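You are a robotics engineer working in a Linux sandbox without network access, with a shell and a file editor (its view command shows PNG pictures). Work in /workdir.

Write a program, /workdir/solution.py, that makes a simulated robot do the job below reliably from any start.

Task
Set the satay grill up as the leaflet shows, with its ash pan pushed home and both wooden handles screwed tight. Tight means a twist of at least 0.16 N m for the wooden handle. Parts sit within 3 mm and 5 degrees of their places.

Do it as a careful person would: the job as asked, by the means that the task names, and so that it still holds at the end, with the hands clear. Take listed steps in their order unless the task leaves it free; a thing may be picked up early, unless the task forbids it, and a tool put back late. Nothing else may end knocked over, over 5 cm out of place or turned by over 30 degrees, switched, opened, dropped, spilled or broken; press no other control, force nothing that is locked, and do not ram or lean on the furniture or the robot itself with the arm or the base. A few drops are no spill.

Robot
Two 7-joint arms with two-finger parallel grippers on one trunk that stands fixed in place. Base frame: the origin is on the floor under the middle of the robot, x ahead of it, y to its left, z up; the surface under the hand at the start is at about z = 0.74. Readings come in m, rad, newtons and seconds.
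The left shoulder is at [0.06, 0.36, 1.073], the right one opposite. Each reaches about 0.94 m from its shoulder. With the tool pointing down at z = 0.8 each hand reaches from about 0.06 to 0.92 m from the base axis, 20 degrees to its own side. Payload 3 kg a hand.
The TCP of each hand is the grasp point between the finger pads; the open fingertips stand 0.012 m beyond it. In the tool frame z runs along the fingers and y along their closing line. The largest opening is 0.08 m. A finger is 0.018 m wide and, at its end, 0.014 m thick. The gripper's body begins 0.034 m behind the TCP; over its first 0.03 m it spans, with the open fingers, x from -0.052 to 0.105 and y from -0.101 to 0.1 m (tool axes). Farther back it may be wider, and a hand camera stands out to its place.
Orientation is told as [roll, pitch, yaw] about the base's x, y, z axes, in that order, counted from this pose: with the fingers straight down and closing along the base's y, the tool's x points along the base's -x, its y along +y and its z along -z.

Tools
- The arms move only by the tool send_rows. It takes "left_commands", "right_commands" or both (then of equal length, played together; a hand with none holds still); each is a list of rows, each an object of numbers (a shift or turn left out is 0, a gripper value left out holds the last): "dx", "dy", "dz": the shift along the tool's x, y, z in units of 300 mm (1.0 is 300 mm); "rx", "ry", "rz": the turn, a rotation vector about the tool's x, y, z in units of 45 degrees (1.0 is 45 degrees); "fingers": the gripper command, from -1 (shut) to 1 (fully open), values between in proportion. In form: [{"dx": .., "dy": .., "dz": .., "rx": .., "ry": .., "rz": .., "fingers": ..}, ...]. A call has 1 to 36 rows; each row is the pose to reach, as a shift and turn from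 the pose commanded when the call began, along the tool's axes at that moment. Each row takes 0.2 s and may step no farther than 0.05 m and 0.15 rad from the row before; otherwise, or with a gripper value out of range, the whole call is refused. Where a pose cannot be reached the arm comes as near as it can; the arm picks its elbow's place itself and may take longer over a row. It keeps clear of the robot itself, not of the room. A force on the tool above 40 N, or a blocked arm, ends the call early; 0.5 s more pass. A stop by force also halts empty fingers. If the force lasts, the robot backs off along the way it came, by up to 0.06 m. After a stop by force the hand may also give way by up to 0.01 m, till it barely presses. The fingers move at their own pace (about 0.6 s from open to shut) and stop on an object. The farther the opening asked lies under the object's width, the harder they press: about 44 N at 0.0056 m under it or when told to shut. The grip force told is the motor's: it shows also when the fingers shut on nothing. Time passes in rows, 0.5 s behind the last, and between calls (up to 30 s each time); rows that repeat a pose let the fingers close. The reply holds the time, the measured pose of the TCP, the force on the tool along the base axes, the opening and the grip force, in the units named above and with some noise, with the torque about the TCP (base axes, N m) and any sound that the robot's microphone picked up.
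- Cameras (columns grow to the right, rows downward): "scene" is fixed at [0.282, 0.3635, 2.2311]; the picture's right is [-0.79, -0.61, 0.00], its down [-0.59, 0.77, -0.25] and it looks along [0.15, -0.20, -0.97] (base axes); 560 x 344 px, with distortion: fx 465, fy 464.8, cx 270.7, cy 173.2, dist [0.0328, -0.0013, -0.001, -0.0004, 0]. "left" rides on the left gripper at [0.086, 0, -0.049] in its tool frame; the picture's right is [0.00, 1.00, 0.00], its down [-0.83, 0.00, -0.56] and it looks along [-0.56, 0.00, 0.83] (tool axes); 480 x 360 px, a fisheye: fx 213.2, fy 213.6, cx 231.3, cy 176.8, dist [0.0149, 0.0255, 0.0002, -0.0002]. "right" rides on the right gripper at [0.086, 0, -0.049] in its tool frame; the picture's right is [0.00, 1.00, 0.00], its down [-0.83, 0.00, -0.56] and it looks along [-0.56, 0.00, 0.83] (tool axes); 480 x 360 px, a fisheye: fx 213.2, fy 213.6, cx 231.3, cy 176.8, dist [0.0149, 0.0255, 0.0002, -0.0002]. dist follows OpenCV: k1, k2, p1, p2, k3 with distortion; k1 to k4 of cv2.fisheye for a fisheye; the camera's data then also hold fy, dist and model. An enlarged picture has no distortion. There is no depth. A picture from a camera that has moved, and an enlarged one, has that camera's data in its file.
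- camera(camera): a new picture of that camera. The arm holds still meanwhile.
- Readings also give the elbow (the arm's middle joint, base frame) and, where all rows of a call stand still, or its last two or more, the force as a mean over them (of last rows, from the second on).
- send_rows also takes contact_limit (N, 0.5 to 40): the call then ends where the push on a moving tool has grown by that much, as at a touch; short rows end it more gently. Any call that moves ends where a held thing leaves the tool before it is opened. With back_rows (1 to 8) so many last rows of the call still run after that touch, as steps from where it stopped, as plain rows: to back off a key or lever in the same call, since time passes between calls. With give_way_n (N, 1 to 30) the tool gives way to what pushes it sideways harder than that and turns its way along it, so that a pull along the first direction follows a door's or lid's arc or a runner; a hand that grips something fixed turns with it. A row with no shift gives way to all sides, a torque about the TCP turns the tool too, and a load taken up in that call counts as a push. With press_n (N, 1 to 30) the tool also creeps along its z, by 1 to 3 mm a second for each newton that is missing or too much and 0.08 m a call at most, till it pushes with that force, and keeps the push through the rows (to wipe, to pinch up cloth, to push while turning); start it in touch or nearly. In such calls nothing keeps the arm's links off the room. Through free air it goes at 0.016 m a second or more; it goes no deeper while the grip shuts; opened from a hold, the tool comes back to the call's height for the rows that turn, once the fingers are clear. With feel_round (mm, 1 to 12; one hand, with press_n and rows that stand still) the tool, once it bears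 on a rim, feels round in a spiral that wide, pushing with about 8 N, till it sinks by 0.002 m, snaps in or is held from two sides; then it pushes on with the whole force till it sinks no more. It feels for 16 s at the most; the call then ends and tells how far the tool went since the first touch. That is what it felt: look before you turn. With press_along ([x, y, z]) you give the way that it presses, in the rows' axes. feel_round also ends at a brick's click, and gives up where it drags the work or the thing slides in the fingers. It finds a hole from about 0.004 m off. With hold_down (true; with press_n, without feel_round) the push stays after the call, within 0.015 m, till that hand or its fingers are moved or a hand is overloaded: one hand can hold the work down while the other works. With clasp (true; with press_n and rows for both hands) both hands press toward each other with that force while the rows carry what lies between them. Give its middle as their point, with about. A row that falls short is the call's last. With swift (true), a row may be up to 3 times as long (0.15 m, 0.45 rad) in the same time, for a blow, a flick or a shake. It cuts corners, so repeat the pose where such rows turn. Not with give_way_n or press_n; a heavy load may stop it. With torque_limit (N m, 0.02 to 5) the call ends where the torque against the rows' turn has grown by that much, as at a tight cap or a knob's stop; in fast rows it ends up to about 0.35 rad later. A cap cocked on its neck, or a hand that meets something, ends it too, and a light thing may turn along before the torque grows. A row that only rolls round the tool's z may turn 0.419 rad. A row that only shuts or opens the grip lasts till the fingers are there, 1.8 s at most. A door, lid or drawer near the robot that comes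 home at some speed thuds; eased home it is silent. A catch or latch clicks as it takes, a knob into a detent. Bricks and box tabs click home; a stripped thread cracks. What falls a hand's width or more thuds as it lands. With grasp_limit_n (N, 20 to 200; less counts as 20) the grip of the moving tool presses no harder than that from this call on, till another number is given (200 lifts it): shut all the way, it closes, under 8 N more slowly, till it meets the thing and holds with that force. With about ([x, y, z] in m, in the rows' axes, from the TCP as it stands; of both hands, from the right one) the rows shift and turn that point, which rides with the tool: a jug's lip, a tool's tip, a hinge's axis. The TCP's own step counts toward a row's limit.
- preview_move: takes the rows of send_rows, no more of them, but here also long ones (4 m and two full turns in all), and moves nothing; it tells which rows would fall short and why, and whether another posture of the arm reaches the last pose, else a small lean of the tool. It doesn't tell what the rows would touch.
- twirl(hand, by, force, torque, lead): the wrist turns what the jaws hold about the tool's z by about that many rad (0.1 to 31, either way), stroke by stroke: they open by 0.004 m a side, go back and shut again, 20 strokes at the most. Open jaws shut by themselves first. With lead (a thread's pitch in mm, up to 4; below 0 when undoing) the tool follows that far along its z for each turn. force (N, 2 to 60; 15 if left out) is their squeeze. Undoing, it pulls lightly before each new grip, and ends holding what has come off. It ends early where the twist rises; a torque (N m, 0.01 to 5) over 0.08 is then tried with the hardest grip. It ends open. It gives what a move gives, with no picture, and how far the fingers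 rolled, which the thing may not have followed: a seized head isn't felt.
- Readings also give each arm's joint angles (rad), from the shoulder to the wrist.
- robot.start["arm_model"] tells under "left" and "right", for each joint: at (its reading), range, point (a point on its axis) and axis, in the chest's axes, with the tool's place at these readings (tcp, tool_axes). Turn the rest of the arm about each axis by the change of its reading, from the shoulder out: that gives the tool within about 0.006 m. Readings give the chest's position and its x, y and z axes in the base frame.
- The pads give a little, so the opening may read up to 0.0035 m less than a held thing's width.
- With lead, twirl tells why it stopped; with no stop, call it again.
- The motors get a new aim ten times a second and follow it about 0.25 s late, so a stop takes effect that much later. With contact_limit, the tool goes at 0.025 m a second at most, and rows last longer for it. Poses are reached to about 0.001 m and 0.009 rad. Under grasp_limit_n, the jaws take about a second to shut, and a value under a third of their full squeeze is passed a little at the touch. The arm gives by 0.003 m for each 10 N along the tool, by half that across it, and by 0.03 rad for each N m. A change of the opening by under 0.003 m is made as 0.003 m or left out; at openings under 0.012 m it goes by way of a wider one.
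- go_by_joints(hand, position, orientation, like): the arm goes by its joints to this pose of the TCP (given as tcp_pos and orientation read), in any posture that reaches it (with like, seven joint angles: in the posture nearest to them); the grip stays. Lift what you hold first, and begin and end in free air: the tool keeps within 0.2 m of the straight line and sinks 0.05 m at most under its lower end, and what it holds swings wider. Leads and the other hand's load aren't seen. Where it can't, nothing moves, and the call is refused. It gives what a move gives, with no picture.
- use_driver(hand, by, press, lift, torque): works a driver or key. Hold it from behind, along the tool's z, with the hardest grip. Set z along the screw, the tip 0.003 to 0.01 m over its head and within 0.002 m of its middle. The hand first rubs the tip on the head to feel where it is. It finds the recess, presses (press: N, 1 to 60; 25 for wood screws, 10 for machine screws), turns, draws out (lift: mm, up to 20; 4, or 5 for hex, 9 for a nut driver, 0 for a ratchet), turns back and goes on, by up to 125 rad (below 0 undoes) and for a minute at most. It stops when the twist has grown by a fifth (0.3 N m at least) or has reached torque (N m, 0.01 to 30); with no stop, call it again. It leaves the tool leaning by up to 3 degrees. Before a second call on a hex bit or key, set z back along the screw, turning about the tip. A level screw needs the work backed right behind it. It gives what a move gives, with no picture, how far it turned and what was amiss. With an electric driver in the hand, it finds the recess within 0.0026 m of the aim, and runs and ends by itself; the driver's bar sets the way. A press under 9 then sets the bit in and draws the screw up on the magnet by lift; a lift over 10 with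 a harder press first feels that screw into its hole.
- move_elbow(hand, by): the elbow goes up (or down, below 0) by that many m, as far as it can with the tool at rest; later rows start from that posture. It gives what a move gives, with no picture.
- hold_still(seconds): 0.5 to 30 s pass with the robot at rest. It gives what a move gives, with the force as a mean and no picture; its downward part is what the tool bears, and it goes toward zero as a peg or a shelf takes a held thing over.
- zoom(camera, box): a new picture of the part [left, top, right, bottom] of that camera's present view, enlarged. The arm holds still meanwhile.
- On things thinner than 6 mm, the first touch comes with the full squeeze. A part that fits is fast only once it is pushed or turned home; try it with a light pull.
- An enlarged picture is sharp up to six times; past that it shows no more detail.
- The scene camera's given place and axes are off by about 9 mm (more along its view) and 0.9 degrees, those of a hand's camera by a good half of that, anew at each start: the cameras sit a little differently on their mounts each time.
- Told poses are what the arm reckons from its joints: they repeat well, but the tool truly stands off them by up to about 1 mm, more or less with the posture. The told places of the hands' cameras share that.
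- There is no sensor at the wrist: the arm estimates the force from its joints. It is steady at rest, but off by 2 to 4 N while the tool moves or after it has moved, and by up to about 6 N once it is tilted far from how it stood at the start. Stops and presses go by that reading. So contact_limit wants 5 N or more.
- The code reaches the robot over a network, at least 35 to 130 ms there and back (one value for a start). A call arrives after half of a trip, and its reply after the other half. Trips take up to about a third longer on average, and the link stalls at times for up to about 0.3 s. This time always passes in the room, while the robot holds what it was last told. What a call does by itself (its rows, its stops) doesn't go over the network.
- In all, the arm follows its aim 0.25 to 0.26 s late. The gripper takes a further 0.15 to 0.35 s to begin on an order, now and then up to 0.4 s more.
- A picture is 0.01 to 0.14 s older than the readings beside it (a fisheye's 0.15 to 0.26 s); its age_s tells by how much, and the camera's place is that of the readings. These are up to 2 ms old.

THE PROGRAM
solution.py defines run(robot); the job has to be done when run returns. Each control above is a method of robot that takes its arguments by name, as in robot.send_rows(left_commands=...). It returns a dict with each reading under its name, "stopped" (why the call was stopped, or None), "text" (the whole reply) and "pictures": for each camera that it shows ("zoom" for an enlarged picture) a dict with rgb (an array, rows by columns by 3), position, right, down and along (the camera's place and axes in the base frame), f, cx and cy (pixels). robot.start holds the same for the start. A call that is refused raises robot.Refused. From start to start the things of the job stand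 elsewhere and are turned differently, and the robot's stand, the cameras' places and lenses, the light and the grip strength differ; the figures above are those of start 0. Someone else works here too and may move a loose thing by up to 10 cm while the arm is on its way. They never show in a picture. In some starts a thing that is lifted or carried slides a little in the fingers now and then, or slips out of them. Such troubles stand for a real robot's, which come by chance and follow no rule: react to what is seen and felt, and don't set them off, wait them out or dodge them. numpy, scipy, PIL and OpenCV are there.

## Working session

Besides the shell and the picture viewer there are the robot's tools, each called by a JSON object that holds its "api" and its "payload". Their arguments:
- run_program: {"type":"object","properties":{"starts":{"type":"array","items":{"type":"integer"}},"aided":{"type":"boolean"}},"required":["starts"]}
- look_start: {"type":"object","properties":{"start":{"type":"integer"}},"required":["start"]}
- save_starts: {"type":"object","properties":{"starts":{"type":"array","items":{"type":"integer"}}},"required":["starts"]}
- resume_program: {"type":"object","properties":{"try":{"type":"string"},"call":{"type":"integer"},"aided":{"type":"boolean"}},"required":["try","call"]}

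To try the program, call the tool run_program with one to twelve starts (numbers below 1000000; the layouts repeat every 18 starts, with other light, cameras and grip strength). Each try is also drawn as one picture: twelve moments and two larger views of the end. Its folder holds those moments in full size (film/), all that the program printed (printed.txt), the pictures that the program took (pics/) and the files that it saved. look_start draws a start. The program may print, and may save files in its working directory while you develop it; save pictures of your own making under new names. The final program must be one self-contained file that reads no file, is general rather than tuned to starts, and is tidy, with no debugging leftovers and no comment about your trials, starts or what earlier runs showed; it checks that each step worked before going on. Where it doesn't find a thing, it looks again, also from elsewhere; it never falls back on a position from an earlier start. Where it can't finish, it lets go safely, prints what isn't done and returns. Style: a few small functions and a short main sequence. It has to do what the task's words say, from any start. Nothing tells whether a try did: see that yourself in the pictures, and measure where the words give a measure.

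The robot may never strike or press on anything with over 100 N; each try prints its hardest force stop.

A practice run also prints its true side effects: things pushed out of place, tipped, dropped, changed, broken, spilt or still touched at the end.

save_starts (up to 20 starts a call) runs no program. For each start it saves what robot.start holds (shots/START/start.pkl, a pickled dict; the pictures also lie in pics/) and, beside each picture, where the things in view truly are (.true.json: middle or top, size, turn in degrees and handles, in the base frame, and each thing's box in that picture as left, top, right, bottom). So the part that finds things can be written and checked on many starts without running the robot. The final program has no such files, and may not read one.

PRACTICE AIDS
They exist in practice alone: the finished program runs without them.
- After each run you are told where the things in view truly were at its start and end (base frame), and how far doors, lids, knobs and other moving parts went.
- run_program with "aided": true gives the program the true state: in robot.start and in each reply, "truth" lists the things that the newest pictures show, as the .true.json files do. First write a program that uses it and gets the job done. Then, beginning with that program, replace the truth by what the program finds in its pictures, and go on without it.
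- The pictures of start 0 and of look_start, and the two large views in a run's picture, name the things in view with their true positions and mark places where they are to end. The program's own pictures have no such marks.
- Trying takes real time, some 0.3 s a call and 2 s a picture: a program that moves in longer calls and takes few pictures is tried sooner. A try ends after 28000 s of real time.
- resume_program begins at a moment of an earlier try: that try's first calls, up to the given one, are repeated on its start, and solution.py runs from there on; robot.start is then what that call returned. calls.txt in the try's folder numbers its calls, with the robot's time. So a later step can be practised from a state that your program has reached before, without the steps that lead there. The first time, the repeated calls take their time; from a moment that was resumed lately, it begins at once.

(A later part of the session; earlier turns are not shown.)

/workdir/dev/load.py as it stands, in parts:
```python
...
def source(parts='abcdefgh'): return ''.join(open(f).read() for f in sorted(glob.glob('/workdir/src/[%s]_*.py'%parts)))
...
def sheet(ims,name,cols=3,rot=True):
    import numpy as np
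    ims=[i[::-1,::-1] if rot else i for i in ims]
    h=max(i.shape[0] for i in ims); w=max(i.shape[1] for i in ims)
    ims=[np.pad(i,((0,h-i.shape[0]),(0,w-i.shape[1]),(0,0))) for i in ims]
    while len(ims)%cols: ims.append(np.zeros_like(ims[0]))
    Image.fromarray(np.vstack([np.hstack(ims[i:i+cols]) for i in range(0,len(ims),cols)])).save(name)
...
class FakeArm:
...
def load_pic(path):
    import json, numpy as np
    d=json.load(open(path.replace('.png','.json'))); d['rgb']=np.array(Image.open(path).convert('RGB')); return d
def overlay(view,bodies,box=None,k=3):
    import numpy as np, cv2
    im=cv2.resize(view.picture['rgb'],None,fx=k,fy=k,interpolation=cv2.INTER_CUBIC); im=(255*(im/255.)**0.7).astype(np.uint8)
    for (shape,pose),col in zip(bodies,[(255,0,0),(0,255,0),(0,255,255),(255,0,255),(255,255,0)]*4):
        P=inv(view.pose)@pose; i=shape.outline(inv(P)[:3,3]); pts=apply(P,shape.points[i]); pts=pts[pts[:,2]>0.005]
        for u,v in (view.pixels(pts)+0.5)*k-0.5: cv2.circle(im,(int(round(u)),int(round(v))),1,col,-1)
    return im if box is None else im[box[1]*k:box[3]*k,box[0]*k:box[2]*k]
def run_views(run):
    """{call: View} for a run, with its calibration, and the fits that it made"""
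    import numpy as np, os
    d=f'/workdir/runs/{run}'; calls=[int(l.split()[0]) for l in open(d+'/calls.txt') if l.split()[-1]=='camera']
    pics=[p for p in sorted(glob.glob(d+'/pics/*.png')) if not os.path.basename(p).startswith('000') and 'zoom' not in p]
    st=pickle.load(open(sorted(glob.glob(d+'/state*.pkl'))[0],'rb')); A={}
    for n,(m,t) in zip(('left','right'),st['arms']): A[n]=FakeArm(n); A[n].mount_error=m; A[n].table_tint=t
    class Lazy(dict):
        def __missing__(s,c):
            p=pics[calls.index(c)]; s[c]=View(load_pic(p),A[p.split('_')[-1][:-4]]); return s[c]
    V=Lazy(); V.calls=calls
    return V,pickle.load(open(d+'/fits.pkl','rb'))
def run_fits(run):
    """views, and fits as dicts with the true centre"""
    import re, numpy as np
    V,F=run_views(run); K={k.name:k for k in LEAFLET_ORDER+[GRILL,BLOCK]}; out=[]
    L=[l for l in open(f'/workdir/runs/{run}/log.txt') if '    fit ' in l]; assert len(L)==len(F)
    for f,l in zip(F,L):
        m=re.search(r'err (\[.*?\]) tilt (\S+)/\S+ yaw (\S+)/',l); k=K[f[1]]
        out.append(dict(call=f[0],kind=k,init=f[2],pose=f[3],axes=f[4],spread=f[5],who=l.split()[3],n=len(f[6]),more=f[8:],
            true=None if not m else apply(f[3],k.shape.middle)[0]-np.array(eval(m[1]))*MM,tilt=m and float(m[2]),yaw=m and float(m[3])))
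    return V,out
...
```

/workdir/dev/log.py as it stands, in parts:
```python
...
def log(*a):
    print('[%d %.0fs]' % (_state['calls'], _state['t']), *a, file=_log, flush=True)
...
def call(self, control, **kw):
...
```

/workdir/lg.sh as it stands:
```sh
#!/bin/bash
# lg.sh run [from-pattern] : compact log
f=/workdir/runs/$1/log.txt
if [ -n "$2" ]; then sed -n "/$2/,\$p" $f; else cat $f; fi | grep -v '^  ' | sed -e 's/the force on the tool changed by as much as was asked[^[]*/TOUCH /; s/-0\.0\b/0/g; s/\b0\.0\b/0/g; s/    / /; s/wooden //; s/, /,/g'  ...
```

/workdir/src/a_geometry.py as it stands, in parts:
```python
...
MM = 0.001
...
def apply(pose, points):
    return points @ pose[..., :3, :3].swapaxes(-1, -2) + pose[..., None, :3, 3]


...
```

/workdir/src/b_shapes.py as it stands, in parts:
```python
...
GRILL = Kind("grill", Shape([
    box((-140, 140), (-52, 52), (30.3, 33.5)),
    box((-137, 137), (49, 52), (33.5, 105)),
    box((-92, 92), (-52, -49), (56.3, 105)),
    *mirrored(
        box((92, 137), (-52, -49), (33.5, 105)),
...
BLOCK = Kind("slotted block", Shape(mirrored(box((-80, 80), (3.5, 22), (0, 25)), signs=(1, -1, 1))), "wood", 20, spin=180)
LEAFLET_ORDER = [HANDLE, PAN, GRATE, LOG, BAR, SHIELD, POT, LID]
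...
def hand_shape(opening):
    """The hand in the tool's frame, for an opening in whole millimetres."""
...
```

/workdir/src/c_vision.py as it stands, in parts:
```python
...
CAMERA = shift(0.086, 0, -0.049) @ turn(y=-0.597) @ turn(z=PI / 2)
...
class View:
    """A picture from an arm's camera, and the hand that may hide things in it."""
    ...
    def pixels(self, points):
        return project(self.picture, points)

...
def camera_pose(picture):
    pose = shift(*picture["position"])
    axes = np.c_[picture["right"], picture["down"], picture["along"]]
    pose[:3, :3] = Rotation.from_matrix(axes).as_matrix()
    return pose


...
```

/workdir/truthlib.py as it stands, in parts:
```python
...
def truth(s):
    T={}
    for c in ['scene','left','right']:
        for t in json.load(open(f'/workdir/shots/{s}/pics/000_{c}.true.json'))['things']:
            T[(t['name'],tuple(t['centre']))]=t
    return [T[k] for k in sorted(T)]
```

{"api": "run_program", "payload": {"starts": [14,13], "aided": true}}

```text
start 14: the program ran to its end; ended at 995 s after 418 calls; force stops 0; side effects: none; picture: runs/016_start14/film.png
truly, at the start (base frame, m): satay grill middle [0.678, 0.028, 0.798], turned -92.0 degrees; ash pan middle [0.482, -0.016, 0.752], turned -104.0 degrees; fire grate middle [0.596, 0.32, 0.757], turned 0.0 degrees; charcoal log middle [0.418, 0.185, 0.757], turned -89.0 degrees; skewer bar middle [0.579, -0.27, 0.749], turned 4.0 degrees; charcoal log middle [0.413, 0.359, 0.757], turned 82.0 degrees; skewer bar middle [0.596, -0.341, 0.749], turned 3.0 degrees; wind shield middle [0.679, 0.454, 0.788], turned -4.0 degrees; basting pot middle [0.498, -0.205, 0.764], turned 0.0 degrees; basting pot lid middle [0.536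, -0.406, 0.755], turned -103.0 degrees; wooden handle middle [0.438, -0.432, 0.756], turned 147.0 degrees; wooden handle middle [0.675, -0.481, 0.756], turned -128.0 degrees
truly, at the end (base frame, m): satay grill middle [0.677, 0.027, 0.798], turned -92.0 degrees; ash pan middle [0.687, 0.029, 0.786], turned -92.0 degrees; fire grate middle [0.596, 0.315, 0.757], turned 0.0 degrees; charcoal log middle [0.418, 0.185, 0.757], turned -89.0 degrees; skewer bar middle [0.579, -0.27, 0.749], turned 4.0 degrees; charcoal log middle [0.413, 0.359, 0.757], turned 82.0 degrees; skewer bar middle [0.596, -0.341, 0.749], turned 3.0 degrees; wind shield middle [0.679, 0.454, 0.788], turned -4.0 degrees; basting pot middle [0.498, -0.205, 0.764], turned 0.0 degrees; basting pot lid middle [0.536, -0.406, 0.755], turned -103.0 degrees; wooden handle middle [0.7, -0.171, 0.847], turned -121.0 degrees; wooden handle middle [0.714, 0.223, 0.847], turned 90.0 degrees; slotted block middle [0.679, 0.454, 0.753], turned -94.0 degrees; marinade basin middle [0.92, 0.47, 0.781], turned -90.0 degrees
the wooden handle is no longer where it was
the fire grate did not go into its place
the fire grate did not go into its place
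the fire grate did not go into its place

start 13: the program ran to its end; ended at 924 s after 371 calls; force stops 0; side effects: none; picture: runs/016_start13/film.png
truly, at the start (base frame, m): satay grill middle [0.71, 0.113, 0.798], turned -96.0 degrees; ash pan middle [0.523, 0.103, 0.752], turned -89.0 degrees; fire grate middle [0.636, 0.423, 0.757], turned -2.0 degrees; charcoal log middle [0.486, 0.304, 0.757], turned -64.0 degrees; skewer bar middle [0.618, -0.173, 0.749], turned 6.0 degrees; charcoal log middle [0.57, 0.29, 0.757], turned -93.0 degrees; skewer bar middle [0.686, -0.235, 0.749], turned 180.0 degrees; wind shield middle [0.639, 0.548, 0.788], turned -24.0 degrees; basting pot middle [0.511, -0.078, 0.764], turned -116.0 degrees; basting pot lid middle [0.576, -0.311, 0.755], turned -82.0 degrees; wooden handle middle [0.763, -0.366, 0.756], turned 66.0 degrees; wooden handle middle [0.484, -0.299, 0.756], turned -44.0 degrees
truly, at the end (base frame, m): satay grill middle [0.71, 0.113, 0.798], turned -96.0 degrees; ash pan middle [0.719, 0.111, 0.786], turned -96.0 degrees; fire grate middle [0.694, 0.403, 0.757], turned -2.0 degrees; charcoal log middle [0.486, 0.304, 0.757], turned -64.0 degrees; skewer bar middle [0.618, -0.173, 0.749], turned 6.0 degrees; charcoal log middle [0.57, 0.29, 0.757], turned -93.0 degrees; skewer bar middle [0.686, -0.235, 0.749], turned 180.0 degrees; wind shield middle [0.639, 0.548, 0.788], turned -24.0 degrees; basting pot middle [0.511, -0.078, 0.764], turned -116.0 degrees; basting pot lid middle [0.576, -0.311, 0.755], turned -82.0 degrees; wooden handle middle [0.717, -0.086, 0.847], turned 174.0 degrees; wooden handle middle [0.761, 0.306, 0.847], turned -6.0 degrees; slotted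 block middle [0.639, 0.548, 0.753], turned -114.0 degrees; grill leaflet middle [0.964, 0.203, 0.873], turned -95.0 degrees; marinade basin middle [0.97, 0.57, 0.781], turned -90.0 degrees
the fire grate is no longer where it was
the fire grate did not go into its place
the fire grate did not go into its place
the fire grate is no longer where it was
```

```bash
cd /workdir; ./lg.sh 016_start14 | head -90; grep -h "START\|END" runs/016*/log.txt
```

```text
[0 0s] START 13:49:14 vm 2 /workdir/runs/016_start14
[0 0s] SURVEY
[28 70s]   found [('grill',''),('grate',''),('pan',''),('log',''),('log',''),('pot',''),('lid',''),('handle',''),('handle',''),('bar',''),('bar',''),('block',''),('shield','')] [[1.7,-3.6,9.1,-0.1,0.2,0.2],[2.9
[28 70s] PICK handle right grasp [6] from [0.415,-0.416,0.756] to [0.45,-0.4,0.74] spot
[31 107s] fit refit handle q 0.11 chg [1.0,-0.9,0,0,0,0.6] err [-11.5,59.9,0] tilt 90/90.0 yaw -116.0/118.8
[31 107s] TROUBLE in pick the handle is no longer where it was
[31 107s] LET_GO
[35 113s] SURVEY
[63 180s]   found [('grill',''),('grate',''),('pan',''),('log',''),('log',''),('pot',''),('lid',''),('handle',''),('handle',''),('bar',''),('bar',''),('block',''),('shield','')] [[1.7,-3.6,9.1,-0.1,0.2,0.2],[2.
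[63 180s] PICK handle right grasp [6] from [0.424,-0.479,0.756] to [0.45,-0.4,0.74] spot
[66 217s] fit refit handle q 0.82 chg [-0.5,0.5,0,0,0,-0.3] err [-1.7,1.6,0] tilt 90/90.0 yaw -116.0/125.0
[68 218s] fit refit handle q 0.78 chg [0.1,-0.2,0,0,0,1.5] err [-1.5,1.3,0] tilt 90/90.0 yaw -116.0/126.5
[72 224s] fit refit_load handle q 0.91 chg [1.1,-0.8,-0.6,0,0.8,0] err [-0.1,0.7,0] tilt 90/89.1 yaw -114.0/148.3
[72 224s] PUT_ASIDE
[75 236s] fit refit_load handle q 0.99 chg [0.8,-0.2,-0.5,0,-1.0,0] err [-1.7,0.4,-0.4] tilt 1/1.2 yaw 26.0/-119.9
[78 240s] send_rows {'contact_limit': 10} stopped in row 6 (right hand): TOUCH [([1.5,0.7,-3.8],0.0304)]
[80 243s] PICK handle right grasp [0] from [0.45,-0.4,0.74] to [0.7,-0.17,0.82] seat
[84 255s] fit refit handle q 0.93 chg [1.2,0.2,0,0,0,0] err [-0.8,1.2,0] tilt 0/0 yaw 26.0/90.0
[86 256s] fit refit handle q 0.87 chg [0.1,0.6,0,0,0,0] err [-0.7,1.8,0] tilt 0/0 yaw 26.0/90.0
[90 262s] fit refit_load handle q 0.91 chg [0.3,0.5,0.4,0,-0.5,0] err [-0.9,1.3,-0.9] tilt 0/0.7 yaw 27.0/90.3
[90 262s] FIT_IN
[93 269s] fit side grill q 0.83 chg [1.5,2.7,0.9,0.1,-0.1,0.1] err [2.2,-1.8,0.8] tilt 0/0.2 yaw -92.0/-92.0
[93 269s] fit own grill q 0.94 chg [-2.6,-3.6,0.6,0.1,0.1,-0.1] err [-1.2,0.9,0.6] tilt 0/0.1 yaw -92.0/-92.0
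[93 269s] fit refit_load handle q 0.87 chg [2.8,-0.8,-0.2,0.2,-0.2,0] err [-0.5,1.2,-0.5] tilt 0/0.4 yaw -125.0/-61.9
[96 273s] FEEL_ONTO_STUD right
[98 276s] SCREW_TIGHT right handle
[102 344s] twirl {'hand': 'right','by': 25,'lead': 1.25,'torque': 0.3}  fingers rolled: 16.581 / strokes: 6 [([0.3,-0.6,-1.2],0.0488)]
[103 369s] twirl {'hand': 'right','by': 25,'lead': 1.25,'torque': 0.3} the twist at the wrist rose to the torque asked for fingers rolled: 2.339 / strokes: 3 [([0.2,1.4,-0.6],0.0488)]
[106 371s] fit side grill q 0.84 chg [2.6,3.2,1.3,0.1,-0.1,0] err [2.0,-0.7,1.2] tilt 0/0.2 yaw -92.0/-92.1
[106 371s] fit own grill q 0.86 chg [-2.1,-3.1,0.8,0.1,0,-0.1] err [-0.8,1.5,0.7] tilt 0/0.1 yaw -92.0/-92.2
[106 371s] fit check_seated handle q 0.88 chg [0,-0.1,-0.1,0.4,0.1,0] err [-1.0,1.5,-0.3] tilt 0/0.5 yaw -121.0/-62.2
[106 371s] PICK handle right grasp [1] from [0.658,-0.502,0.756] to [0.613,-0.107,0.798] spot
[109 379s] fit refit handle q 0.92 chg [0.5,1.4,0,0,0,-0.4] err [-0.6,0.7,0] tilt 90/90.0 yaw -128.0/52.1
[112 381s] fit refit handle q 0.94 chg [-0.1,-0.2,0,0,0,-0.1] err [-0.6,0.5,0] tilt 90/90.0 yaw -128.0/52.0
[116 387s] fit refit_load handle q 0.95 chg [0.9,1.0,-0.1,-0.1,0,0.1] err [-0.5,0.5,0.3] tilt 90/90.2 yaw 145.0/158.6
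[116 387s] PUT_ASIDE
[118 392s] fit refit_load handle q 0.93 chg [-0.1,0.1,0.3,0,0.3,0] err [-1.6,0.8,-0.5] tilt 1/0.2 yaw -124.0/58.4
[123 399s] PICK handle left grasp [0] from [0.613,-0.107,0.798] to [0.714,0.224,0.821] seat
[128 412s] fit refit handle q 0.66 chg [0.7,-0.5,0,0,0,0] err [0.1,-0.7,0] tilt 0/0.1 yaw -124.0/27.8
[131 414s] fit refit handle q 0.75 chg [-0.1,-0.3,0,0,0,0] err [0,-1.1,0] tilt 0/0.1 yaw -124.0/27.8
[135 420s] fit refit_load handle q 0.81 chg [-0.8,-0.5,0.4,0.1,-0.7,0] err [0.9,0,-0.5] tilt 0/0.9 yaw -124.0/27.9
[135 420s] FIT_IN
[138 427s] fit side grill q 0.88 chg [-1.9,-1.0,0.8,0,0.2,0.1] err [-1.7,3.3,0.7] tilt 0/0.2 yaw -92.0/-92.0
[138 427s] fit own grill q 0.78 chg [3.2,1.2,0.3,0,0.1,0] err [-0.6,0.3,0.3] tilt 0/0.1 yaw -92.0/-92.1
[138 427s] fit refit_load handle q 0.89 chg [1.1,0.3,-0.1,-0.1,-0.1,0] err [-0.4,-0.2,-0.6] tilt 1/0.5 yaw 86.0/-122.3
[143 431s] fit side grill q 0.87 chg [-3.0,-1.0,0.5,0,0.2,0] err [-1.5,3.5,0.4] tilt 0/0.2 yaw -92.0/-92.1
[143 431s] fit own grill q 0.78 chg [3.5,1.2,0.7,0,0,0] err [-0.4,0.2,0.6] tilt 0/0 yaw -92.0/-92.1
[143 431s] fit refit_load handle q 0.91 chg [-0.2,0.4,0,-0.1,-0.1,0] err [0.6,0.1,-0.9] tilt 1/0.1 yaw 86.0/-122.3
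[144 432s] FEEL_ONTO_STUD left
[146 436s] SCREW_TIGHT left handle
[148 503s] twirl {'hand': 'left','by': 25,'lead': 1.25,'torque': 0.3}  fingers rolled: 16.93 / strokes: 6 [([-1.0,-1.2,-1.3],0.0488)]
[149 529s] twirl {'hand': 'left','by': 25,'lead': 1.25,'torque': 0.3} the twist at the wrist rose to the torque asked for fingers rolled: 1.92 / strokes: 3 [([0.6,0.8,-1.4],0.0488)]
[152 531s] fit side grill q 0.87 chg [-3.4,-1.7,0.6,0.1,0.2,0.1] err [-0.9,3.6,0.5] tilt 0/0.2 yaw -92.0/-92.0
[152 531s] fit own grill q 0.80 chg [3.4,1.0,0,0,0.1,-0.1] err [0,0.4,0] tilt 0/0.1 yaw -92.0/-92.0
[152 531s] fit check_seated handle q 0.83 chg [0.3,-0.4,-0.5,-0.3,-0.6,0] err [0.2,-0.1,-1.3] tilt 0/0.6 yaw 90.0/-122.0
[152 531s] PICK ash pan right grasp [1] from [0.45,-0.007,0.74] to [0.655,0.028,0.774] seat
[157 546s] fit refit ash pan q 0.83 chg [-1.9,-1.3,0,0,0,-0.2] err [-1.9,-0.3,0] tilt 0/0 yaw -104.0/-104.5
[161 549s] fit refit ash pan q 0.77 chg [0.4,-0.1,0,0,0,0] err [-1.5,-0.5,0] tilt 0/0 yaw -104.0/-104.6
[165 555s] fit refit_load ash pan q 0.97 chg [-1.2,-0.1,0.9,-0.2,0.3,0.2] err [-1.6,0.5,-1.5] tilt 0/0.2 yaw -105.0/-104.9
[165 555s] FIT_IN
[168 558s] fit side grill q 0.87 chg [0.4,2.4,1.2,0.1,0,0.1] err [2.4,-0.1,1.2] tilt 0/0.1 yaw -92.0/-92.0
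[168 558s] fit own grill q 0.89 chg [-0.5,-3.6,-0.3,0,0,0] err [-1.0,0.5,-0.3] tilt 0/0 yaw -92.0/-92.0
[168 558s] fit refit_load ash pan q 0.91 chg [1.4,-0.4,-0.1,0,-0.7,0] err [-1.7,0.5,-1.3] tilt 0/0.2 yaw -92.0/-91.9
[171 559s] fit side grill q 0.86 chg [0.5,3.5,1.1,0.1,0,0] err [2.5,-0.2,1.0] tilt 0/0.1 yaw -92.0/-91.9
[171 559s] fit own grill q 0.90 chg [-0.8,-3.9,-0.3,0,0,0] err [-1.3,0.7,-0.3] tilt 0/0 yaw -92.0/-92.0
[171 559s] fit refit_load ash pan q 0.89 chg [-0.1,-0.2,-0.2,0,-0.1,0] err [-2.2,0.7,-1.8] tilt 0/0.3 yaw -92.0/-91.9
[172 561s] PUSH_HOME right
[175 567s] fit side grill q 0.86 chg [0.5,3.8,1.0,0.1,0,0.1] err [2.5,0,1.0] tilt 0/0.1 yaw -92.0/-91.9
[175 567s] fit own grill q 0.89 chg [-0.3,-4.0,-0.5,0,0,-0.2] err [-1.4,0.5,-0.4] tilt 0/0 yaw -92.0/-92.1
[175 567s] fit refit_load ash pan q 0.91 chg [1.5,-0.1,-2.0,0,-1.9,-0.2] err [-1.1,0.9,-0.4] tilt 0/2.1 yaw -92.0/-92.0
[179 571s] fit side grill q 0.87 chg [0.3,3.9,1.1,0.1,0,0.2] err [2.4,0,1.1] tilt 0/0.1 yaw -92.0/-91.9
[179 571s] fit own grill q 0.86 chg [-0.8,-4.0,-0.7,0,-0.2,-0.1] err [-1.4,0.9,-0.7] tilt 0/0.2 yaw -92.0/-92.0
[179 571s] fit check_seated ash pan q 0.97 chg [-2.2,0,-0.3,-2.2,-0.2,0] err [-1.1,0.8,-1.5] tilt 0/2.3 yaw -92.0/-92.1
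[179 571s] PICK fire grate left grasp [0] from [0.597,0.32,0.74] to [0.705,0.027,0.8] seat
[184 586s] fit refit fire grate q 0.77 chg [-0.1,0.3,0,0,0,-0.1] err [0.6,-0.1,-0.5] tilt 0/0 yaw 0/179.5
[186 587s] fit refit fire grate q 0.56 chg [0.3,-1.1,0,0,0,0] err [0.9,-1.2,-0.5] tilt 0/0 yaw 0/179.5
[190 593s] fit refit_load fire grate q 0.48 chg [0.5,0,0.5,-0.1,0.1,-0.1] err [0.3,-0.8,-1.0] tilt 0/0.2 yaw -1.0/179.4
[190 593s] FIT_IN
[193 598s] fit side grill q 0.78 chg [-2.7,0,0.6,0,0.1,0.1] err [-1.3,3.4,0.6] tilt 0/0.1 yaw -92.0/-92.0
[193 598s] fit own grill q 0.76 chg [3.3,1.4,0,-0.1,-0.1,0] err [-0.1,0.1,0] tilt 0/0.2 yaw -92.0/-91.9
[193 598s] fit refit_load fire grate q 0.52 chg [1.6,0.4,-4.2,0,-4.5,0] err [0.5,-0.2,3.6] tilt 0/4.6 yaw -92.0/88.1
[198 602s] fit side grill q 0.79 chg [-3.5,-1.3,0.7,0,0.1,0] err [-1.4,3.6,0.7] tilt 0/0.1 yaw -92.0/-91.9
[198 602s] fit own grill q 0.79 chg [4.0,1.8,-0.3,-0.2,-0.2,-0.1] err [0.2,-0.3,-0.2] tilt 0/0.3 yaw -92.0/-92.1
[198 602s] fit refit_load fire grate q 0.43 chg [0.1,-0.2,2.2,-0.1,1.8,0.1] err [0.1,-0.9,1.8] tilt 4/2.0 yaw -92.0/88.1
[201 604s] fit side grill q 0.79 chg [-3.9,-1.5,0.6,0,0.1,0.1] err [-1.4,3.4,0.6] tilt 0/0.1 yaw -92.0/-92.0
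[201 604s] fit own grill q 0.77 chg [3.2,1.9,0.5,-0.1,-0.1,0] err [0.3,0.2,0.5] tilt 0/0.1 yaw -92.0/-92.0
[201 604s] fit refit_load fire grate q 0.45 chg [0,0,-0.4,0.1,0.1,0.1] err [1.0,-0.7,2.5] tilt 2/0.2 yaw -92.0/87.7
[203 607s] PUSH_HOME left
[204 611s] send_rows {'contact_limit': 10} stopped in row 18 (left hand): TOUCH [([0.3,0.6,-3.3],0.0082)]
[206 611s] fit side grill q 0.83 chg [-3.1,-1.9,1.1,0,0.1,0] err [-1.5,3.3,1.1] tilt 0/0.1 yaw -92.0/-92.0
[0 0s] START 13:49:14 vm 2 /workdir/runs/016_start13
[371 924s] END 14:28:14 cpu 149
[0 0s] START 13:49:14 vm 2 /workdir/runs/016_start14
[418 995s] END 14:31:54 cpu 174
```

```bash
cd /workdir && ./lg.sh 016_start14 '^.204 ' | head -42; echo; ./lg.sh 016_start13 'PICK fire' | grep -v "side grill\|own grill" | head -40; head -30 runs/016_start14/calls.txt; ls -la --time-style=full-iso runs/016_start14/pics | awk '{print $7,$9}' | sed -n '4,400p' | awk 'NR%16==0'
```

```text
[204 611s] send_rows {'contact_limit': 10} stopped in row 18 (left hand): TOUCH [([0.3,0.6,-3.3],0.0082)]
[206 611s] fit side grill q 0.83 chg [-3.1,-1.9,1.1,0,0.1,0] err [-1.5,3.3,1.1] tilt 0/0.1 yaw -92.0/-92.0
[206 611s] fit own grill q 0.80 chg [1.0,2.0,-0.1,0.1,-0.2,0.1] err [0.5,2.3,-0.2] tilt 0/0.2 yaw -92.0/-91.9
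[206 611s] fit refit_load fire grate q 0.60 chg [-1.8,0,-3.1,0,2.3,0] err [-0.6,-0.4,4.9] tilt 0/1.7 yaw -92.0/87.7
[209 615s] fit side grill q 0.77 chg [-1.6,-1.8,0.6,0,0.1,-0.1] err [-1.2,3.8,0.5] tilt 0/0.1 yaw -92.0/-92.0
[209 615s] fit own grill q 0.72 chg [3.5,1.7,0.4,0,-0.1,0] err [0.4,0.3,0.4] tilt 0/0.1 yaw -92.0/-92.0
[209 615s] fit refit_load fire grate q 0.51 chg [5.3,0,1.3,-0.3,8.8,-0.4] err [5.1,-0.3,3.7] tilt 0/10.8 yaw -92.0/88.6
[213 618s] fit side grill q 0.79 chg [-3.3,-2.0,0.8,0,0.1,0] err [-1.5,3.6,0.8] tilt 0/0.1 yaw -92.0/-91.9
[213 618s] fit own grill q 0.76 chg [3.7,1.9,0.3,-0.1,-0.1,0] err [0.3,-0.1,0.3] tilt 0/0.1 yaw -92.0/-91.9
[213 618s] fit refit_load fire grate q 0.51 chg [-0.3,-0.1,-0.5,0.3,-0.1,0.2] err [5.0,-0.5,3.2] tilt 11/0.3 yaw -92.0/87.8
[216 622s] PUSH_HOME left
[217 624s] send_rows {'contact_limit': 10} stopped in row 10 (left hand): TOUCH [([-0.3,-1.3,-5.7],0.0082)]
[219 624s] fit side grill q 0.87 chg [-3.0,-1.9,1.4,-0.1,0.2,-0.1] err [-1.6,2.9,1.5] tilt 0/0.2 yaw -92.0/-92.0
[219 624s] fit own grill q 0.76 chg [1.8,2.4,-0.3,-0.1,-0.4,0.2] err [0.6,1.1,-0.2] tilt 0/0.4 yaw -92.0/-91.8
[219 624s] fit refit_load fire grate q 0.42 chg [1.6,0,-3.7,-0.1,-1.1,-0.1] err [7.3,-1.0,5.6] tilt 19/1.5 yaw -92.0/87.9
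[222 628s] fit side grill q 0.79 chg [-2.7,-2.0,0.8,0,0.1,-0.1] err [-1.5,3.6,0.8] tilt 0/0.1 yaw -92.0/-91.9
[222 628s] fit own grill q 0.76 chg [3.7,2.0,-0.1,-0.1,-0.1,0] err [0.4,-0.1,-0.1] tilt 0/0.2 yaw -92.0/-91.9
[222 628s] fit refit_load fire grate q 0.45 chg [2.8,0,2.1,0.2,-3.6,0.2] err [10.3,-0.5,3.9] tilt 19/4.5 yaw -92.0/88.1
[225 629s] fit side grill q 0.80 chg [-3.4,-1.8,1.0,0,0.1,-0.1] err [-1.4,3.3,1.0] tilt 0/0.1 yaw -92.0/-92.0
[225 629s] fit own grill q 0.81 chg [3.1,1.8,0,-0.1,-0.1,0] err [0.3,0.2,0.1] tilt 0/0.1 yaw -92.0/-92.0
[225 629s] fit refit_load fire grate q 0.50 chg [-1.9,-0.1,-0.2,0,1.2,0] err [8.1,-1.0,4.5] tilt 14/1.2 yaw -92.0/88.2
[226 631s] PUSH_HOME left
[227 633s] send_rows {'contact_limit': 10} stopped in row 10 (left hand): TOUCH [([-0.1,-1.0,-4.3],0.0082)]
[229 633s] fit side grill q 0.85 chg [-2.8,-1.9,1.2,0,0.1,0] err [-1.6,3.0,1.2] tilt 0/0.1 yaw -92.0/-91.9
[229 633s] fit own grill q 0.57 chg [2.2,2.0,0.1,0,-0.1,0.1] err [0.3,0.8,0.1] tilt 0/0.1 yaw -92.0/-91.9
[229 633s] fit refit_load fire grate q 0.49 chg [0.6,0,-0.5,-0.2,-1.0,-0.1] err [9.2,-1.1,4.7] tilt 18/1.4 yaw -92.0/88.3
[230 636s] TROUBLE in fit_in the fire grate did not go into its place
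[230 636s] LET_GO
[232 643s] send_rows {'contact_limit': 10} stopped in row 6 (left hand): TOUCH [([-1.2,-1.0,-4.8],0.0082)]
[236 650s] SURVEY
[264 716s]   found [('grill',''),('pan','S'),('handle','S'),('handle','S'),('grate',''),('log',''),('log',''),('pot',''),('lid',''),('bar',''),('bar',''),('block',''),('shield','')] [[1.7,-3.6,9.1,-0.1,0.2,0.2]
[264 716s] PICK fire grate left grasp [0] from [0.596,0.305,0.74] to [0.706,0.027,0.801] seat
[267 742s] fit refit fire grate q 0.70 chg [0.1,-0.6,0,0,0,-0.5] err [0.4,-0.8,-0.5] tilt 0/0 yaw 0/179.1
[271 745s] fit refit fire grate q 0.59 chg [0.3,0.4,0,0,0,0.5] err [0.7,-0.4,-0.5] tilt 0/0 yaw 0/179.6
[275 751s] fit refit_load fire grate q 0.53 chg [1.9,0.3,-4.2,-0.3,-4.2,0] err [0.5,1.5,4.3] tilt 0/4.2 yaw 0/179.6
[275 751s] FIT_IN
[278 757s] fit side grill q 0.78 chg [-1.5,-0.5,0.6,0,0,0] err [-0.5,2.3,0.6] tilt 0/0 yaw -92.0/-92.0
[278 757s] fit own grill q 0.78 chg [2.0,0.9,0.2,-0.1,-0.1,0] err [0.4,0.3,0.3] tilt 0/0.1 yaw -92.0/-92.0
[278 757s] fit refit_load fire grate q 0.49 chg [-0.5,-0.1,1.9,0.1,2.1,0] err [0.4,-0.1,2.6] tilt 5/2.4 yaw -92.0/88.4
[283 760s] fit side grill q 0.78 chg [-2.1,-1.0,0.8,0.1,0.1,0] err [-0.6,2.4,0.8] tilt 0/0.1 yaw -92.0/-92.0
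[283 760s] fit own grill q 0.74 chg [2.3,1.0,0.3,-0.1,-0.1,0] err [0.4,0.1,0.3] tilt 0/0.1 yaw -92.0/-92.0
[283 760s] fit refit_load fire grate q 0.49 chg [0,0.1,-0.3,0,-0.1,-0.1] err [0.6,-0.9,2.2] tilt 2/0.6 yaw -92.0/88.3

[149 453s] PICK fire grate left grasp [0] from [0.636,0.424,0.74] to [0.739,0.111,0.8] seat
[154 469s] fit refit fire grate q 0.71 chg [0,0.9,0,0,0,0.1] err [-0.4,1.6,-0.5] tilt 0/0 yaw -2.0/-1.4
[156 470s] fit refit fire grate q 0.43 chg [-0.3,-0.4,0,0,0,-0.1] err [-0.8,1.2,-0.5] tilt 0/0 yaw -2.0/-1.5
[156 470s] TROUBLE in pick the fire grate is no longer where it was
[156 470s] LET_GO
[160 476s] SURVEY
[188 544s]   found [('grill',''),('pan','S'),('handle','S'),('handle','S'),('grate',''),('log',''),('log',''),('pot',''),('lid',''),('bar',''),('bar',''),('block',''),('shield','')] [[4.5,-6.6,-0.8,0,0.1,-0.1],
[188 544s] PICK fire grate left grasp [0] from [0.635,0.424,0.74] to [0.739,0.111,0.801] seat
[191 578s] fit refit fire grate q 0.68 chg [0.1,-0.4,0,0,0,0] err [-0.7,0.8,-0.5] tilt 0/0 yaw -2.0/-1.5
[195 582s] fit refit fire grate q 0.54 chg [0,0.3,0,0,0,-0.1] err [-0.8,1.1,-0.5] tilt 0/0 yaw -2.0/-1.6
[199 587s] fit refit_load fire grate q 0.47 chg [0.1,0.1,0.5,-0.1,0.4,-0.2] err [-0.2,0.7,-0.5] tilt 0/0.3 yaw -2.0/-1.4
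[199 587s] FIT_IN
[202 593s] fit refit_load fire grate q 0.47 chg [0,0,-0.3,0,-0.2,0] err [-0.3,1.2,-1.0] tilt 1/0.4 yaw -96.0/-96.0
[203 594s] PUSH_HOME left
[206 598s] fit refit_load fire grate q 0.28 chg [5.4,-0.1,-0.8,-0.1,6.0,0] err [-5.6,1.9,0.1] tilt 0/6.0 yaw -97.0/-96.5
[209 603s] fit refit_load fire grate q 0.48 chg [-5.2,-0.2,0.7,0,-6.0,0] err [0.4,0.7,-1.2] tilt 0/0.2 yaw -97.0/-96.5
[213 605s] fit refit_load fire grate q 0.49 chg [-0.2,0,-0.3,0,0.1,0] err [0.3,1.2,-1.1] tilt 0/0.2 yaw -96.0/-96.0
[215 608s] PUSH_HOME left
[218 612s] fit refit_load fire grate q 0.36 chg [3.3,0.1,2.6,0.1,2.3,0] err [-3.4,1.5,-3.7] tilt 0/2.3 yaw -96.0/-95.9
[221 616s] fit refit_load fire grate q 0.46 chg [-3.1,-0.2,-2.7,-0.1,-2.4,0] err [-0.3,1.3,-0.5] tilt 0/0.2 yaw -97.0/-96.3
[226 620s] fit refit_load fire grate q 0.46 chg [-0.6,0.3,-2.1,0.1,2.6,0.1] err [0.1,1.5,0.9] tilt 0/2.6 yaw -97.0/-96.4
[231 623s] fit refit_load fire grate q 0.47 chg [-0.3,0,0.3,0.1,0,0.1] err [0.2,1.6,1.1] tilt 3/0.3 yaw -97.0/-96.5
[233 625s] PUSH_HOME left
[234 630s] send_rows {'contact_limit': 10} stopped in row 18 (left hand): TOUCH [([-0.7,0,-3.2],0.008)]
[236 630s] fit refit_load fire grate q 0.52 chg [-2.8,-0.2,-0.7,-0.1,2.5,0] err [3.5,0.8,2.0] tilt 1/3.2 yaw -96.0/-96.5
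[237 634s] TROUBLE in fit_in the fire grate did not go into its place
[237 634s] LET_GO
[239 642s] send_rows {'contact_limit': 10} stopped in row 9 (left hand): TOUCH [([-0.1,1.1,-3.8],0.008)]
[243 648s] SURVEY
[271 716s]   found [('grill',''),('pan','S'),('handle','S'),('handle','S'),('grate',''),('log',''),('log',''),('pot',''),('lid',''),('bar',''),('bar',''),('block',''),('shield','')] [[4.5,-6.6,-0.8,0,0.1,-0.1],
[271 716s] PICK fire grate left grasp [0] from [0.635,0.423,0.74] to [0.739,0.111,0.801] seat
[274 743s] fit refit fire grate q 0.64 chg [-0.3,-0.4,0,0,0,0] err [-0.8,1.1,-0.5] tilt 0/0 yaw -2.0/-1.7
[278 746s] fit refit fire grate q 0.51 chg [0,0.1,0,0,0,0] err [-0.8,1.2,-0.5] tilt 0/0 yaw -2.0/-1.7
[282 751s] fit refit_load fire grate q 0.44 chg [0.8,0.4,-0.1,-0.2,-0.2,-0.2] err [-0.1,1.3,-0.9] tilt 0/0.1 yaw -2.0/-1.8
[282 751s] FIT_IN
[285 757s] fit refit_load fire grate q 0.47 chg [-1.5,-0.9,-1.4,0.1,2.2,0.1] err [1.3,1.0,0.7] tilt 0/2.3 yaw -96.0/-96.1
[290 760s] fit refit_load fire grate q 0.53 chg [3.3,0.6,-2.7,0.3,-6.7,0.1] err [-1.7,1.0,2.9] tilt 2/6.7 yaw -96.0/-96.3
[294 763s] fit refit_load fire grate q 0.48 chg [-1.9,-0.2,4.4,-0.3,4.4,-0.1] err [-0.4,0.7,-1.4] tilt 4/4.4 yaw -96.0/-96.0
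[298 765s] fit refit_load fire grate q 0.47 chg [0.1,0.1,0,0,0,-0.1] err [-0.1,0.7,-1.3] tilt 0/0.3 yaw -96.0/-95.9
[301 768s] PUSH_HOME left
1 4.5 s send_rows
2 8.1 s send_rows
3 12.2 s send_rows
4 12.3 s camera
5 15.8 s send_rows
6 15.9 s camera
7 23.8 s send_rows
8 25.8 s send_rows
9 25.9 s camera
10 30.6 s send_rows
11 30.6 s camera
12 35.3 s send_rows
13 35.4 s camera
14 39.1 s send_rows
15 39.2 s camera
16 43.1 s send_rows
17 43.2 s camera
18 46.6 s send_rows
19 46.8 s camera
20 54.6 s send_rows
21 56.6 s send_rows
22 56.7 s camera
23 61.4 s send_rows
24 61.5 s camera
25 66.2 s send_rows
26 66.3 s camera
27 70.0 s send_rows
28 70.1 s camera
29 101.5 s send_rows
30 106.6 s send_rows
00:00:00.000000000 017_left.png
00:00:00.000000000 041_right.png
00:00:00.000000000 070_right.png
00:00:00.000000000 095_right.png
00:00:00.000000000 134_right.png
00:00:00.000000000 165_zoom.png
00:00:00.000000000 197_right.png
00:00:00.000000000 215_left.png
00:00:00.000000000 233_zoom.png
00:00:00.000000000 252_zoom.png
00:00:00.000000000 276_left.png
00:00:00.000000000 295_right.png
00:00:00.000000000 318_left.png
00:00:00.000000000 338_left.png
00:00:00.000000000 355_left.png
00:00:00.000000000 382_left.png
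00:00:00.000000000 400_right.png
00:00:00.000000000 421_zoom.png
00:00:00.000000000 436_zoom.png
00:00:00.000000000 452_zoom.png
```

```bash
cd /workdir && cat >> dev/load.py <<'E'

class Run:
    """A run of the newer log format: its views by call, and its fits with views, blocks and truth."""
    def __init__(s,run):
        import re, os, numpy as np
        s.d=d=f'/workdir/runs/{run}'; s.K={k.name:k for k in LEAFLET_ORDER+[GRILL,BLOCK]}
        s.calls=[int(l.split()[0]) for l in open(d+'/calls.txt') if l.split()[-1] in('camera','zoom')]
        s.pics=[p for p in sorted(glob.glob(d+'/pics/*.png')) if not os.path.basename(p).startswith('000')]
        s.calls=s.calls[-len(s.pics):]
        F=pickle.load(open(d+'/fits.pkl','rb')) or []; L=[l for l in open(d+'/log.txt') if '    fit ' in l]; assert len(L)==len(F); s.fits=[]; s.cache={}
        for f,l in zip(F,L):
            m=re.search(r'err (\[.*?\]) tilt (\S+)/\S+ yaw (\S+)/',l); k=s.K[f[1]]
            s.fits.append(dict(call=f[0],kind=k,init=f[2],pose=f[3],axes=f[4],spread=f[5],who=l.split()[3],poses=f[6],tools=f[7],blocks=f[8],q=float(l.split(' q ')[1].split()[0]),
                true=None if not m else apply(f[3],k.shape.middle)[0]-np.array(eval(m[1]))*MM,tilt=m and float(m[2]),yaw=m and float(m[3])))
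    def picture(s,c): return load_pic(s.pics[s.calls.index(c)])
    def blocks(s,f): return [(s.K[n].shape if isinstance(n,str) else hand_shape(n),P) for n,P in f['blocks']]
    def views(s,f):
        import numpy as np
        out=[]; i=s.calls.index(f['call'])
        for P,T in zip(f['poses'],f['tools']):
            c=min(s.calls[max(0,i-1):i+1][::-1],key=lambda c:round(norm(np.array(s.picture(c)['position'])-(T@CAMERA)[:3,3]),3))
            a=FakeArm('left'); v=View(s.picture(c),a); a.mount_error=inv(v.told)@P
            hands=[(n,B) for n,B in f['blocks'] if not isinstance(n,str) and norm(B[:3,3]-T[:3,3])<0.003]
            v.hand=(hand_shape(hands[0][0] if hands else f['kind'].grasps[0].opening//2*2 if f['kind'].grasps else 14),v.tool); out.append(v)
        return out
    def at(s,call,who=None): return [f for f in s.fits if f['call']==call and who in(None,f['who'])][-1]
E
cat > /tmp/o2.py <<'E'
exec(open('/workdir/dev/load.py').read()); exec(source('abcde'))
# o2.py run:call[:who] ... : raw and overlaid crops round the fitted thing
ims=[]
for a in sys.argv[1:]:
    run,c,*who=a.split(':'); R=Run(run); f=R.at(int(c),*who)
    for v in R.views(f):
        px=v.pixels(apply(inv(v.pose)@f['pose'],f['kind'].shape.cloud)); lo=np.maximum(px.min(0)-25,0).astype(int); hi=np.minimum(px.max(0)+25,v.picture['rgb'].shape[1::-1]).astype(int)
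        k=max(1,min(6,int(960/(hi-lo).max()))); bx=(*lo,*hi)
        ims+=[overlay(v,[],bx,k),overlay(v,[(f['kind'].shape,f['pose'])],bx,k)]
sheet(ims,'pics/a.png',2,False)
E
python /tmp/o2.py 016_start14:193
```

```text
(no output)
```

View /workdir/pics/a.png

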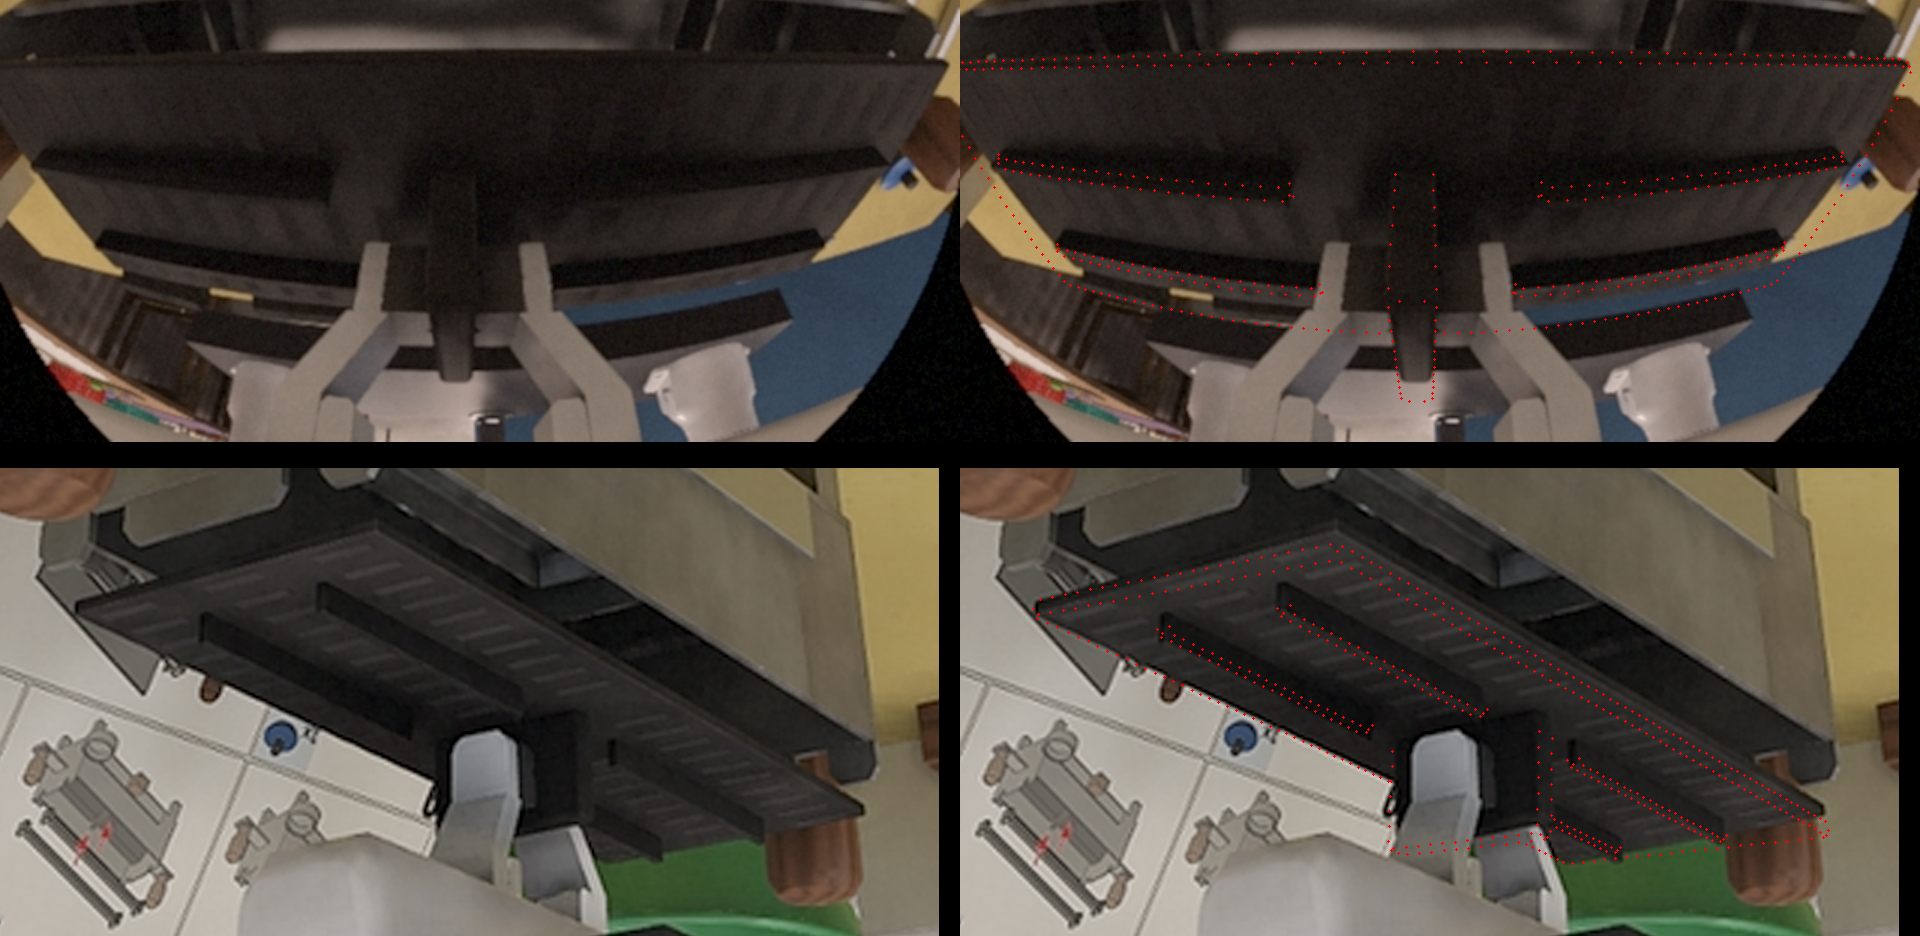

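```bash
cd /workdir && cat dev/refine.py; cat /tmp/r5.py | head -40; sed -n 30,60p /tmp/r1.py
```

```text
import scipy.sparse as sp
def refine(shape, groups, fields, nuisance, rounds=((2.0,6),(1.2,5),(0.8,4),(0.8,4)), prior=2.0):
    """groups: list of lists of (view, pose, blocks); fields: {name: displacement per mm for each shape point}; nuisance: twist spreads (shape frame) per group"""
    names=list(fields); F=np.array([fields[n] for n in names],float)*MM; free=np.diag(np.array(nuisance)*MM_AND_DEG)[np.array(nuisance)>0]; m=len(free); k=len(names)
    p=np.zeros(k); X=np.zeros((len(groups),m))
    for width,reach in rounds:
        rows=[]
        for g,group in enumerate(groups):
            for view,pose,blocks in group:
                P=inv(view.pose)@pose@nudge(X[g]@free); i=shape.outline(inv(P)[:3,3]); pts=shape.points+np.tensordot(p,F,1)
                i=i[view.inside(view.pixels(apply(P,pts[i])))]
                for sh,bp in blocks:
                    into=inv(bp)@view.pose; i=i[~sh.hides(apply(into@P,pts[i]),into[:3,3],MM)]
                if not len(i): continue
                px=view.pixels(apply(P,pts[i])); al=unit(view.pixels(apply(P,pts[i]+0.1*MM*shape.tangents[i]))-px); ac=al[:,::-1]*(1,-1)
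                J=np.zeros((len(i),k+m*len(groups)),np.float32)
                for a in range(k): J[:,a]=((view.pixels(apply(P,pts[i]+0.01*F[a][i]))-px)*ac).sum(1)/0.01
                for a in range(m): J[:,k+g*m+a]=((view.pixels(apply(P@nudge(0.01*free[a]),pts[i]))-px)*ac).sum(1)/0.01
                rows.append((*edges_across(view,px,al,reach),sp.csr_matrix(J)))
        peaks,off=(np.vstack(x) for x in list(zip(*rows))[:2]); J=sp.vstack([r[2] for r in rows]).tocsr().astype(float)
        x=np.r_[p,X.ravel()]; lam=np.r_[np.full(k,4/prior**2),np.full(X.size,4.)]; ch=0*x
        for _ in range(6):
            w=peaks*np.exp(-0.5*((off-(J@ch)[:,None])/width)**2); N=(J.T@J.multiply(w.sum(1)[:,None])).toarray()+np.diag(lam)
            ch=np.linalg.solve(N,J.T@(w*off).sum(1)-lam*x)
        x=x+ch; p,X=x[:k],x[k:].reshape(X.shape)
    sd=np.sqrt(np.diag(inv(N)))[:k]
    print('share %.2f'%(w.max(1)>0.25).mean(),' '.join('%s %+.2f(%.2f)'%t for t in zip(names,p,sd)))
    return X@free/MM_AND_DEG
def level(shape,axis,value,sym=False,where=True):
    c=shape.points[:,axis]/MM; d=np.zeros_like(shape.points); on=(abs((abs(c) if sym else c)-value)<0.05)&where
    d[on,axis]=np.sign(c[on]) if sym else 1; return d
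def radial(shape,value,where=True):
    r=norm(shape.points[:,:2],axis=1)/MM; d=np.zeros_like(shape.points); on=(abs(r-value)<0.2)&where
    d[on,:2]=unit(shape.points[on,:2]); return d
__name__='x'; exec(open('/tmp/r1.py').read())
_rv=run_views; _c={}
def run_views(run):
    if run not in _c: _c[run]=_rv(run); recalibrate(run,_c[run][0])
    return _c[run]
N=(1.2,1.2,0.8,0.15,0.15,0.3)
def go(k,F,lay=()):
    G=gather(k,RUNS,lay); print(k.name,len(G)); X=refine(k.shape,G,F,N); print('   ',X.mean(0),X.std(0))
if __name__=='x':
    S=PAN.shape; P=S.points/MM; L=lambda *a,**k: level(S,*a,**k)
    go(PAN,dict(x98=L(0,98,True),ym3=L(1,-3),y0=L(1,0),z24=L(2,24),x14=L(0,14,True),y28=L(1,-28.5),z21=L(2,21.5),x89=L(0,89,True),x86=L(0,86.5,True),y94=L(1,94),y91=L(1,91.5),z17=L(2,17),z0=L(2,0)))
    S=BAR.shape; go(BAR,dict(y=L(1,4.8,True),z13=L(2,13.4),z3=L(2,3.8),x143=L(0,143,True),x153=L(0,153,True),y8=L(1,8.6,True),z17=L(2,17.2)),range(0,18,2))
    S=GRATE.shape; go(GRATE,dict(x=L(0,134,True),y=L(1,46.5,True),z4=L(2,4),x3=L(0,3.5,True),y24=L(1,24,True),z33=L(2,33),x25=L(0,25,True),x116=L(0,116,True),y16=L(1,16.5,True),y20=L(1,20.5,True),z7=L(2,7)),range(0,18,3))
    S=LOG.shape; go(LOG,dict(x=L(0,50,True),y9=L(1,9.8,True),y19=L(1,19.6,True),z34=L(2,34),z17=L(2,17)))
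    S=HANDLE.shape; go(HANDLE,dict(r12=radial(S,12),r16=radial(S,16),r127=radial(S,12.7),z0=L(2,0),z18=L(2,18),z24=L(2,24),z46=L(2,46),z52=L(2,52)))
    S=POT.shape; go(POT,dict(r26=radial(S,26),r23=radial(S,23),z48=L(2,48),z0=L(2,0)),range(18))
    S=LID.shape; go(LID,dict(r26=radial(S,26.3),r8=radial(S,7.9),r6=radial(S,6),z7=L(2,7),z10=L(2,10),z28=L(2,28),z30=L(2,30)),range(18))
    return dict(ringx=d(R,0),ringy=d(R,1),rout=rad(R&(ring>30.5)),rin=rad(R&(ring<30)&(z>70)),rtop=d(R&near(z,72),2),rbot=d(R&near(z,54.2),2),
      x140=d(B&near(ax,140),0,sx),x137=d(B&near(ax,137),0,sx),y52=d(B&near(ay,52),1,sy),y49=d(B&near(ay,49),1,sy),z105=d(near(z,105),2),z117=d(z>112.9,2),
      y24=d((z>105.1)&(ay>20)&(ay<25),1,sy),y36=d((z>105.1)&(ay>35)&(ay<40),1,sy),z30=d(near(z,30.3),2),z33=d(near(z,33.5),2),z56=d(B&near(z,56.3),2),x92=d(near(ax,92),0,sx),
      x212=d(near(ax,212),0,sx),y14=d((ax>140)&near(ay,14),1,sy),z80=d(near(z,80),2),z76=d(near(z,76.5),2),stud=d((ax>190)&(z>80.1),0,sx),studz=d((ax>190)&(z>92),2),
      z60=d(near(z,60.7),2),z64=d(near(z,64)&~clip,2),x129=d(near(ax,129.5),0,sx),clipy=d(near(y,60.4),1),clipz=d(clip&near(z,106),2),clip108=d(clip&near(ax,108),0,sx),clip130=d(clip&near(ax,130),0,sx),
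      leg118=d((z<30)&near(ax,118),0,sx),leg136=d((z<30)&near(ax,136),0,sx),leg37=d((z<30)&near(ay,37),1,sy),leg50=d((z<30)&near(ay,50.7),1,sy),z0=d(near(z,0),2))
if __name__=='__main__':
    G=gather(GRILL,RUNS,range(0,18,2)); print(len(G))
    X=refine(GRILL.shape,G,grill_fields(GRILL.shape),(1,1,0.6,0.1,0.1,0.2)); print(X.mean(0),X.std(0))
```

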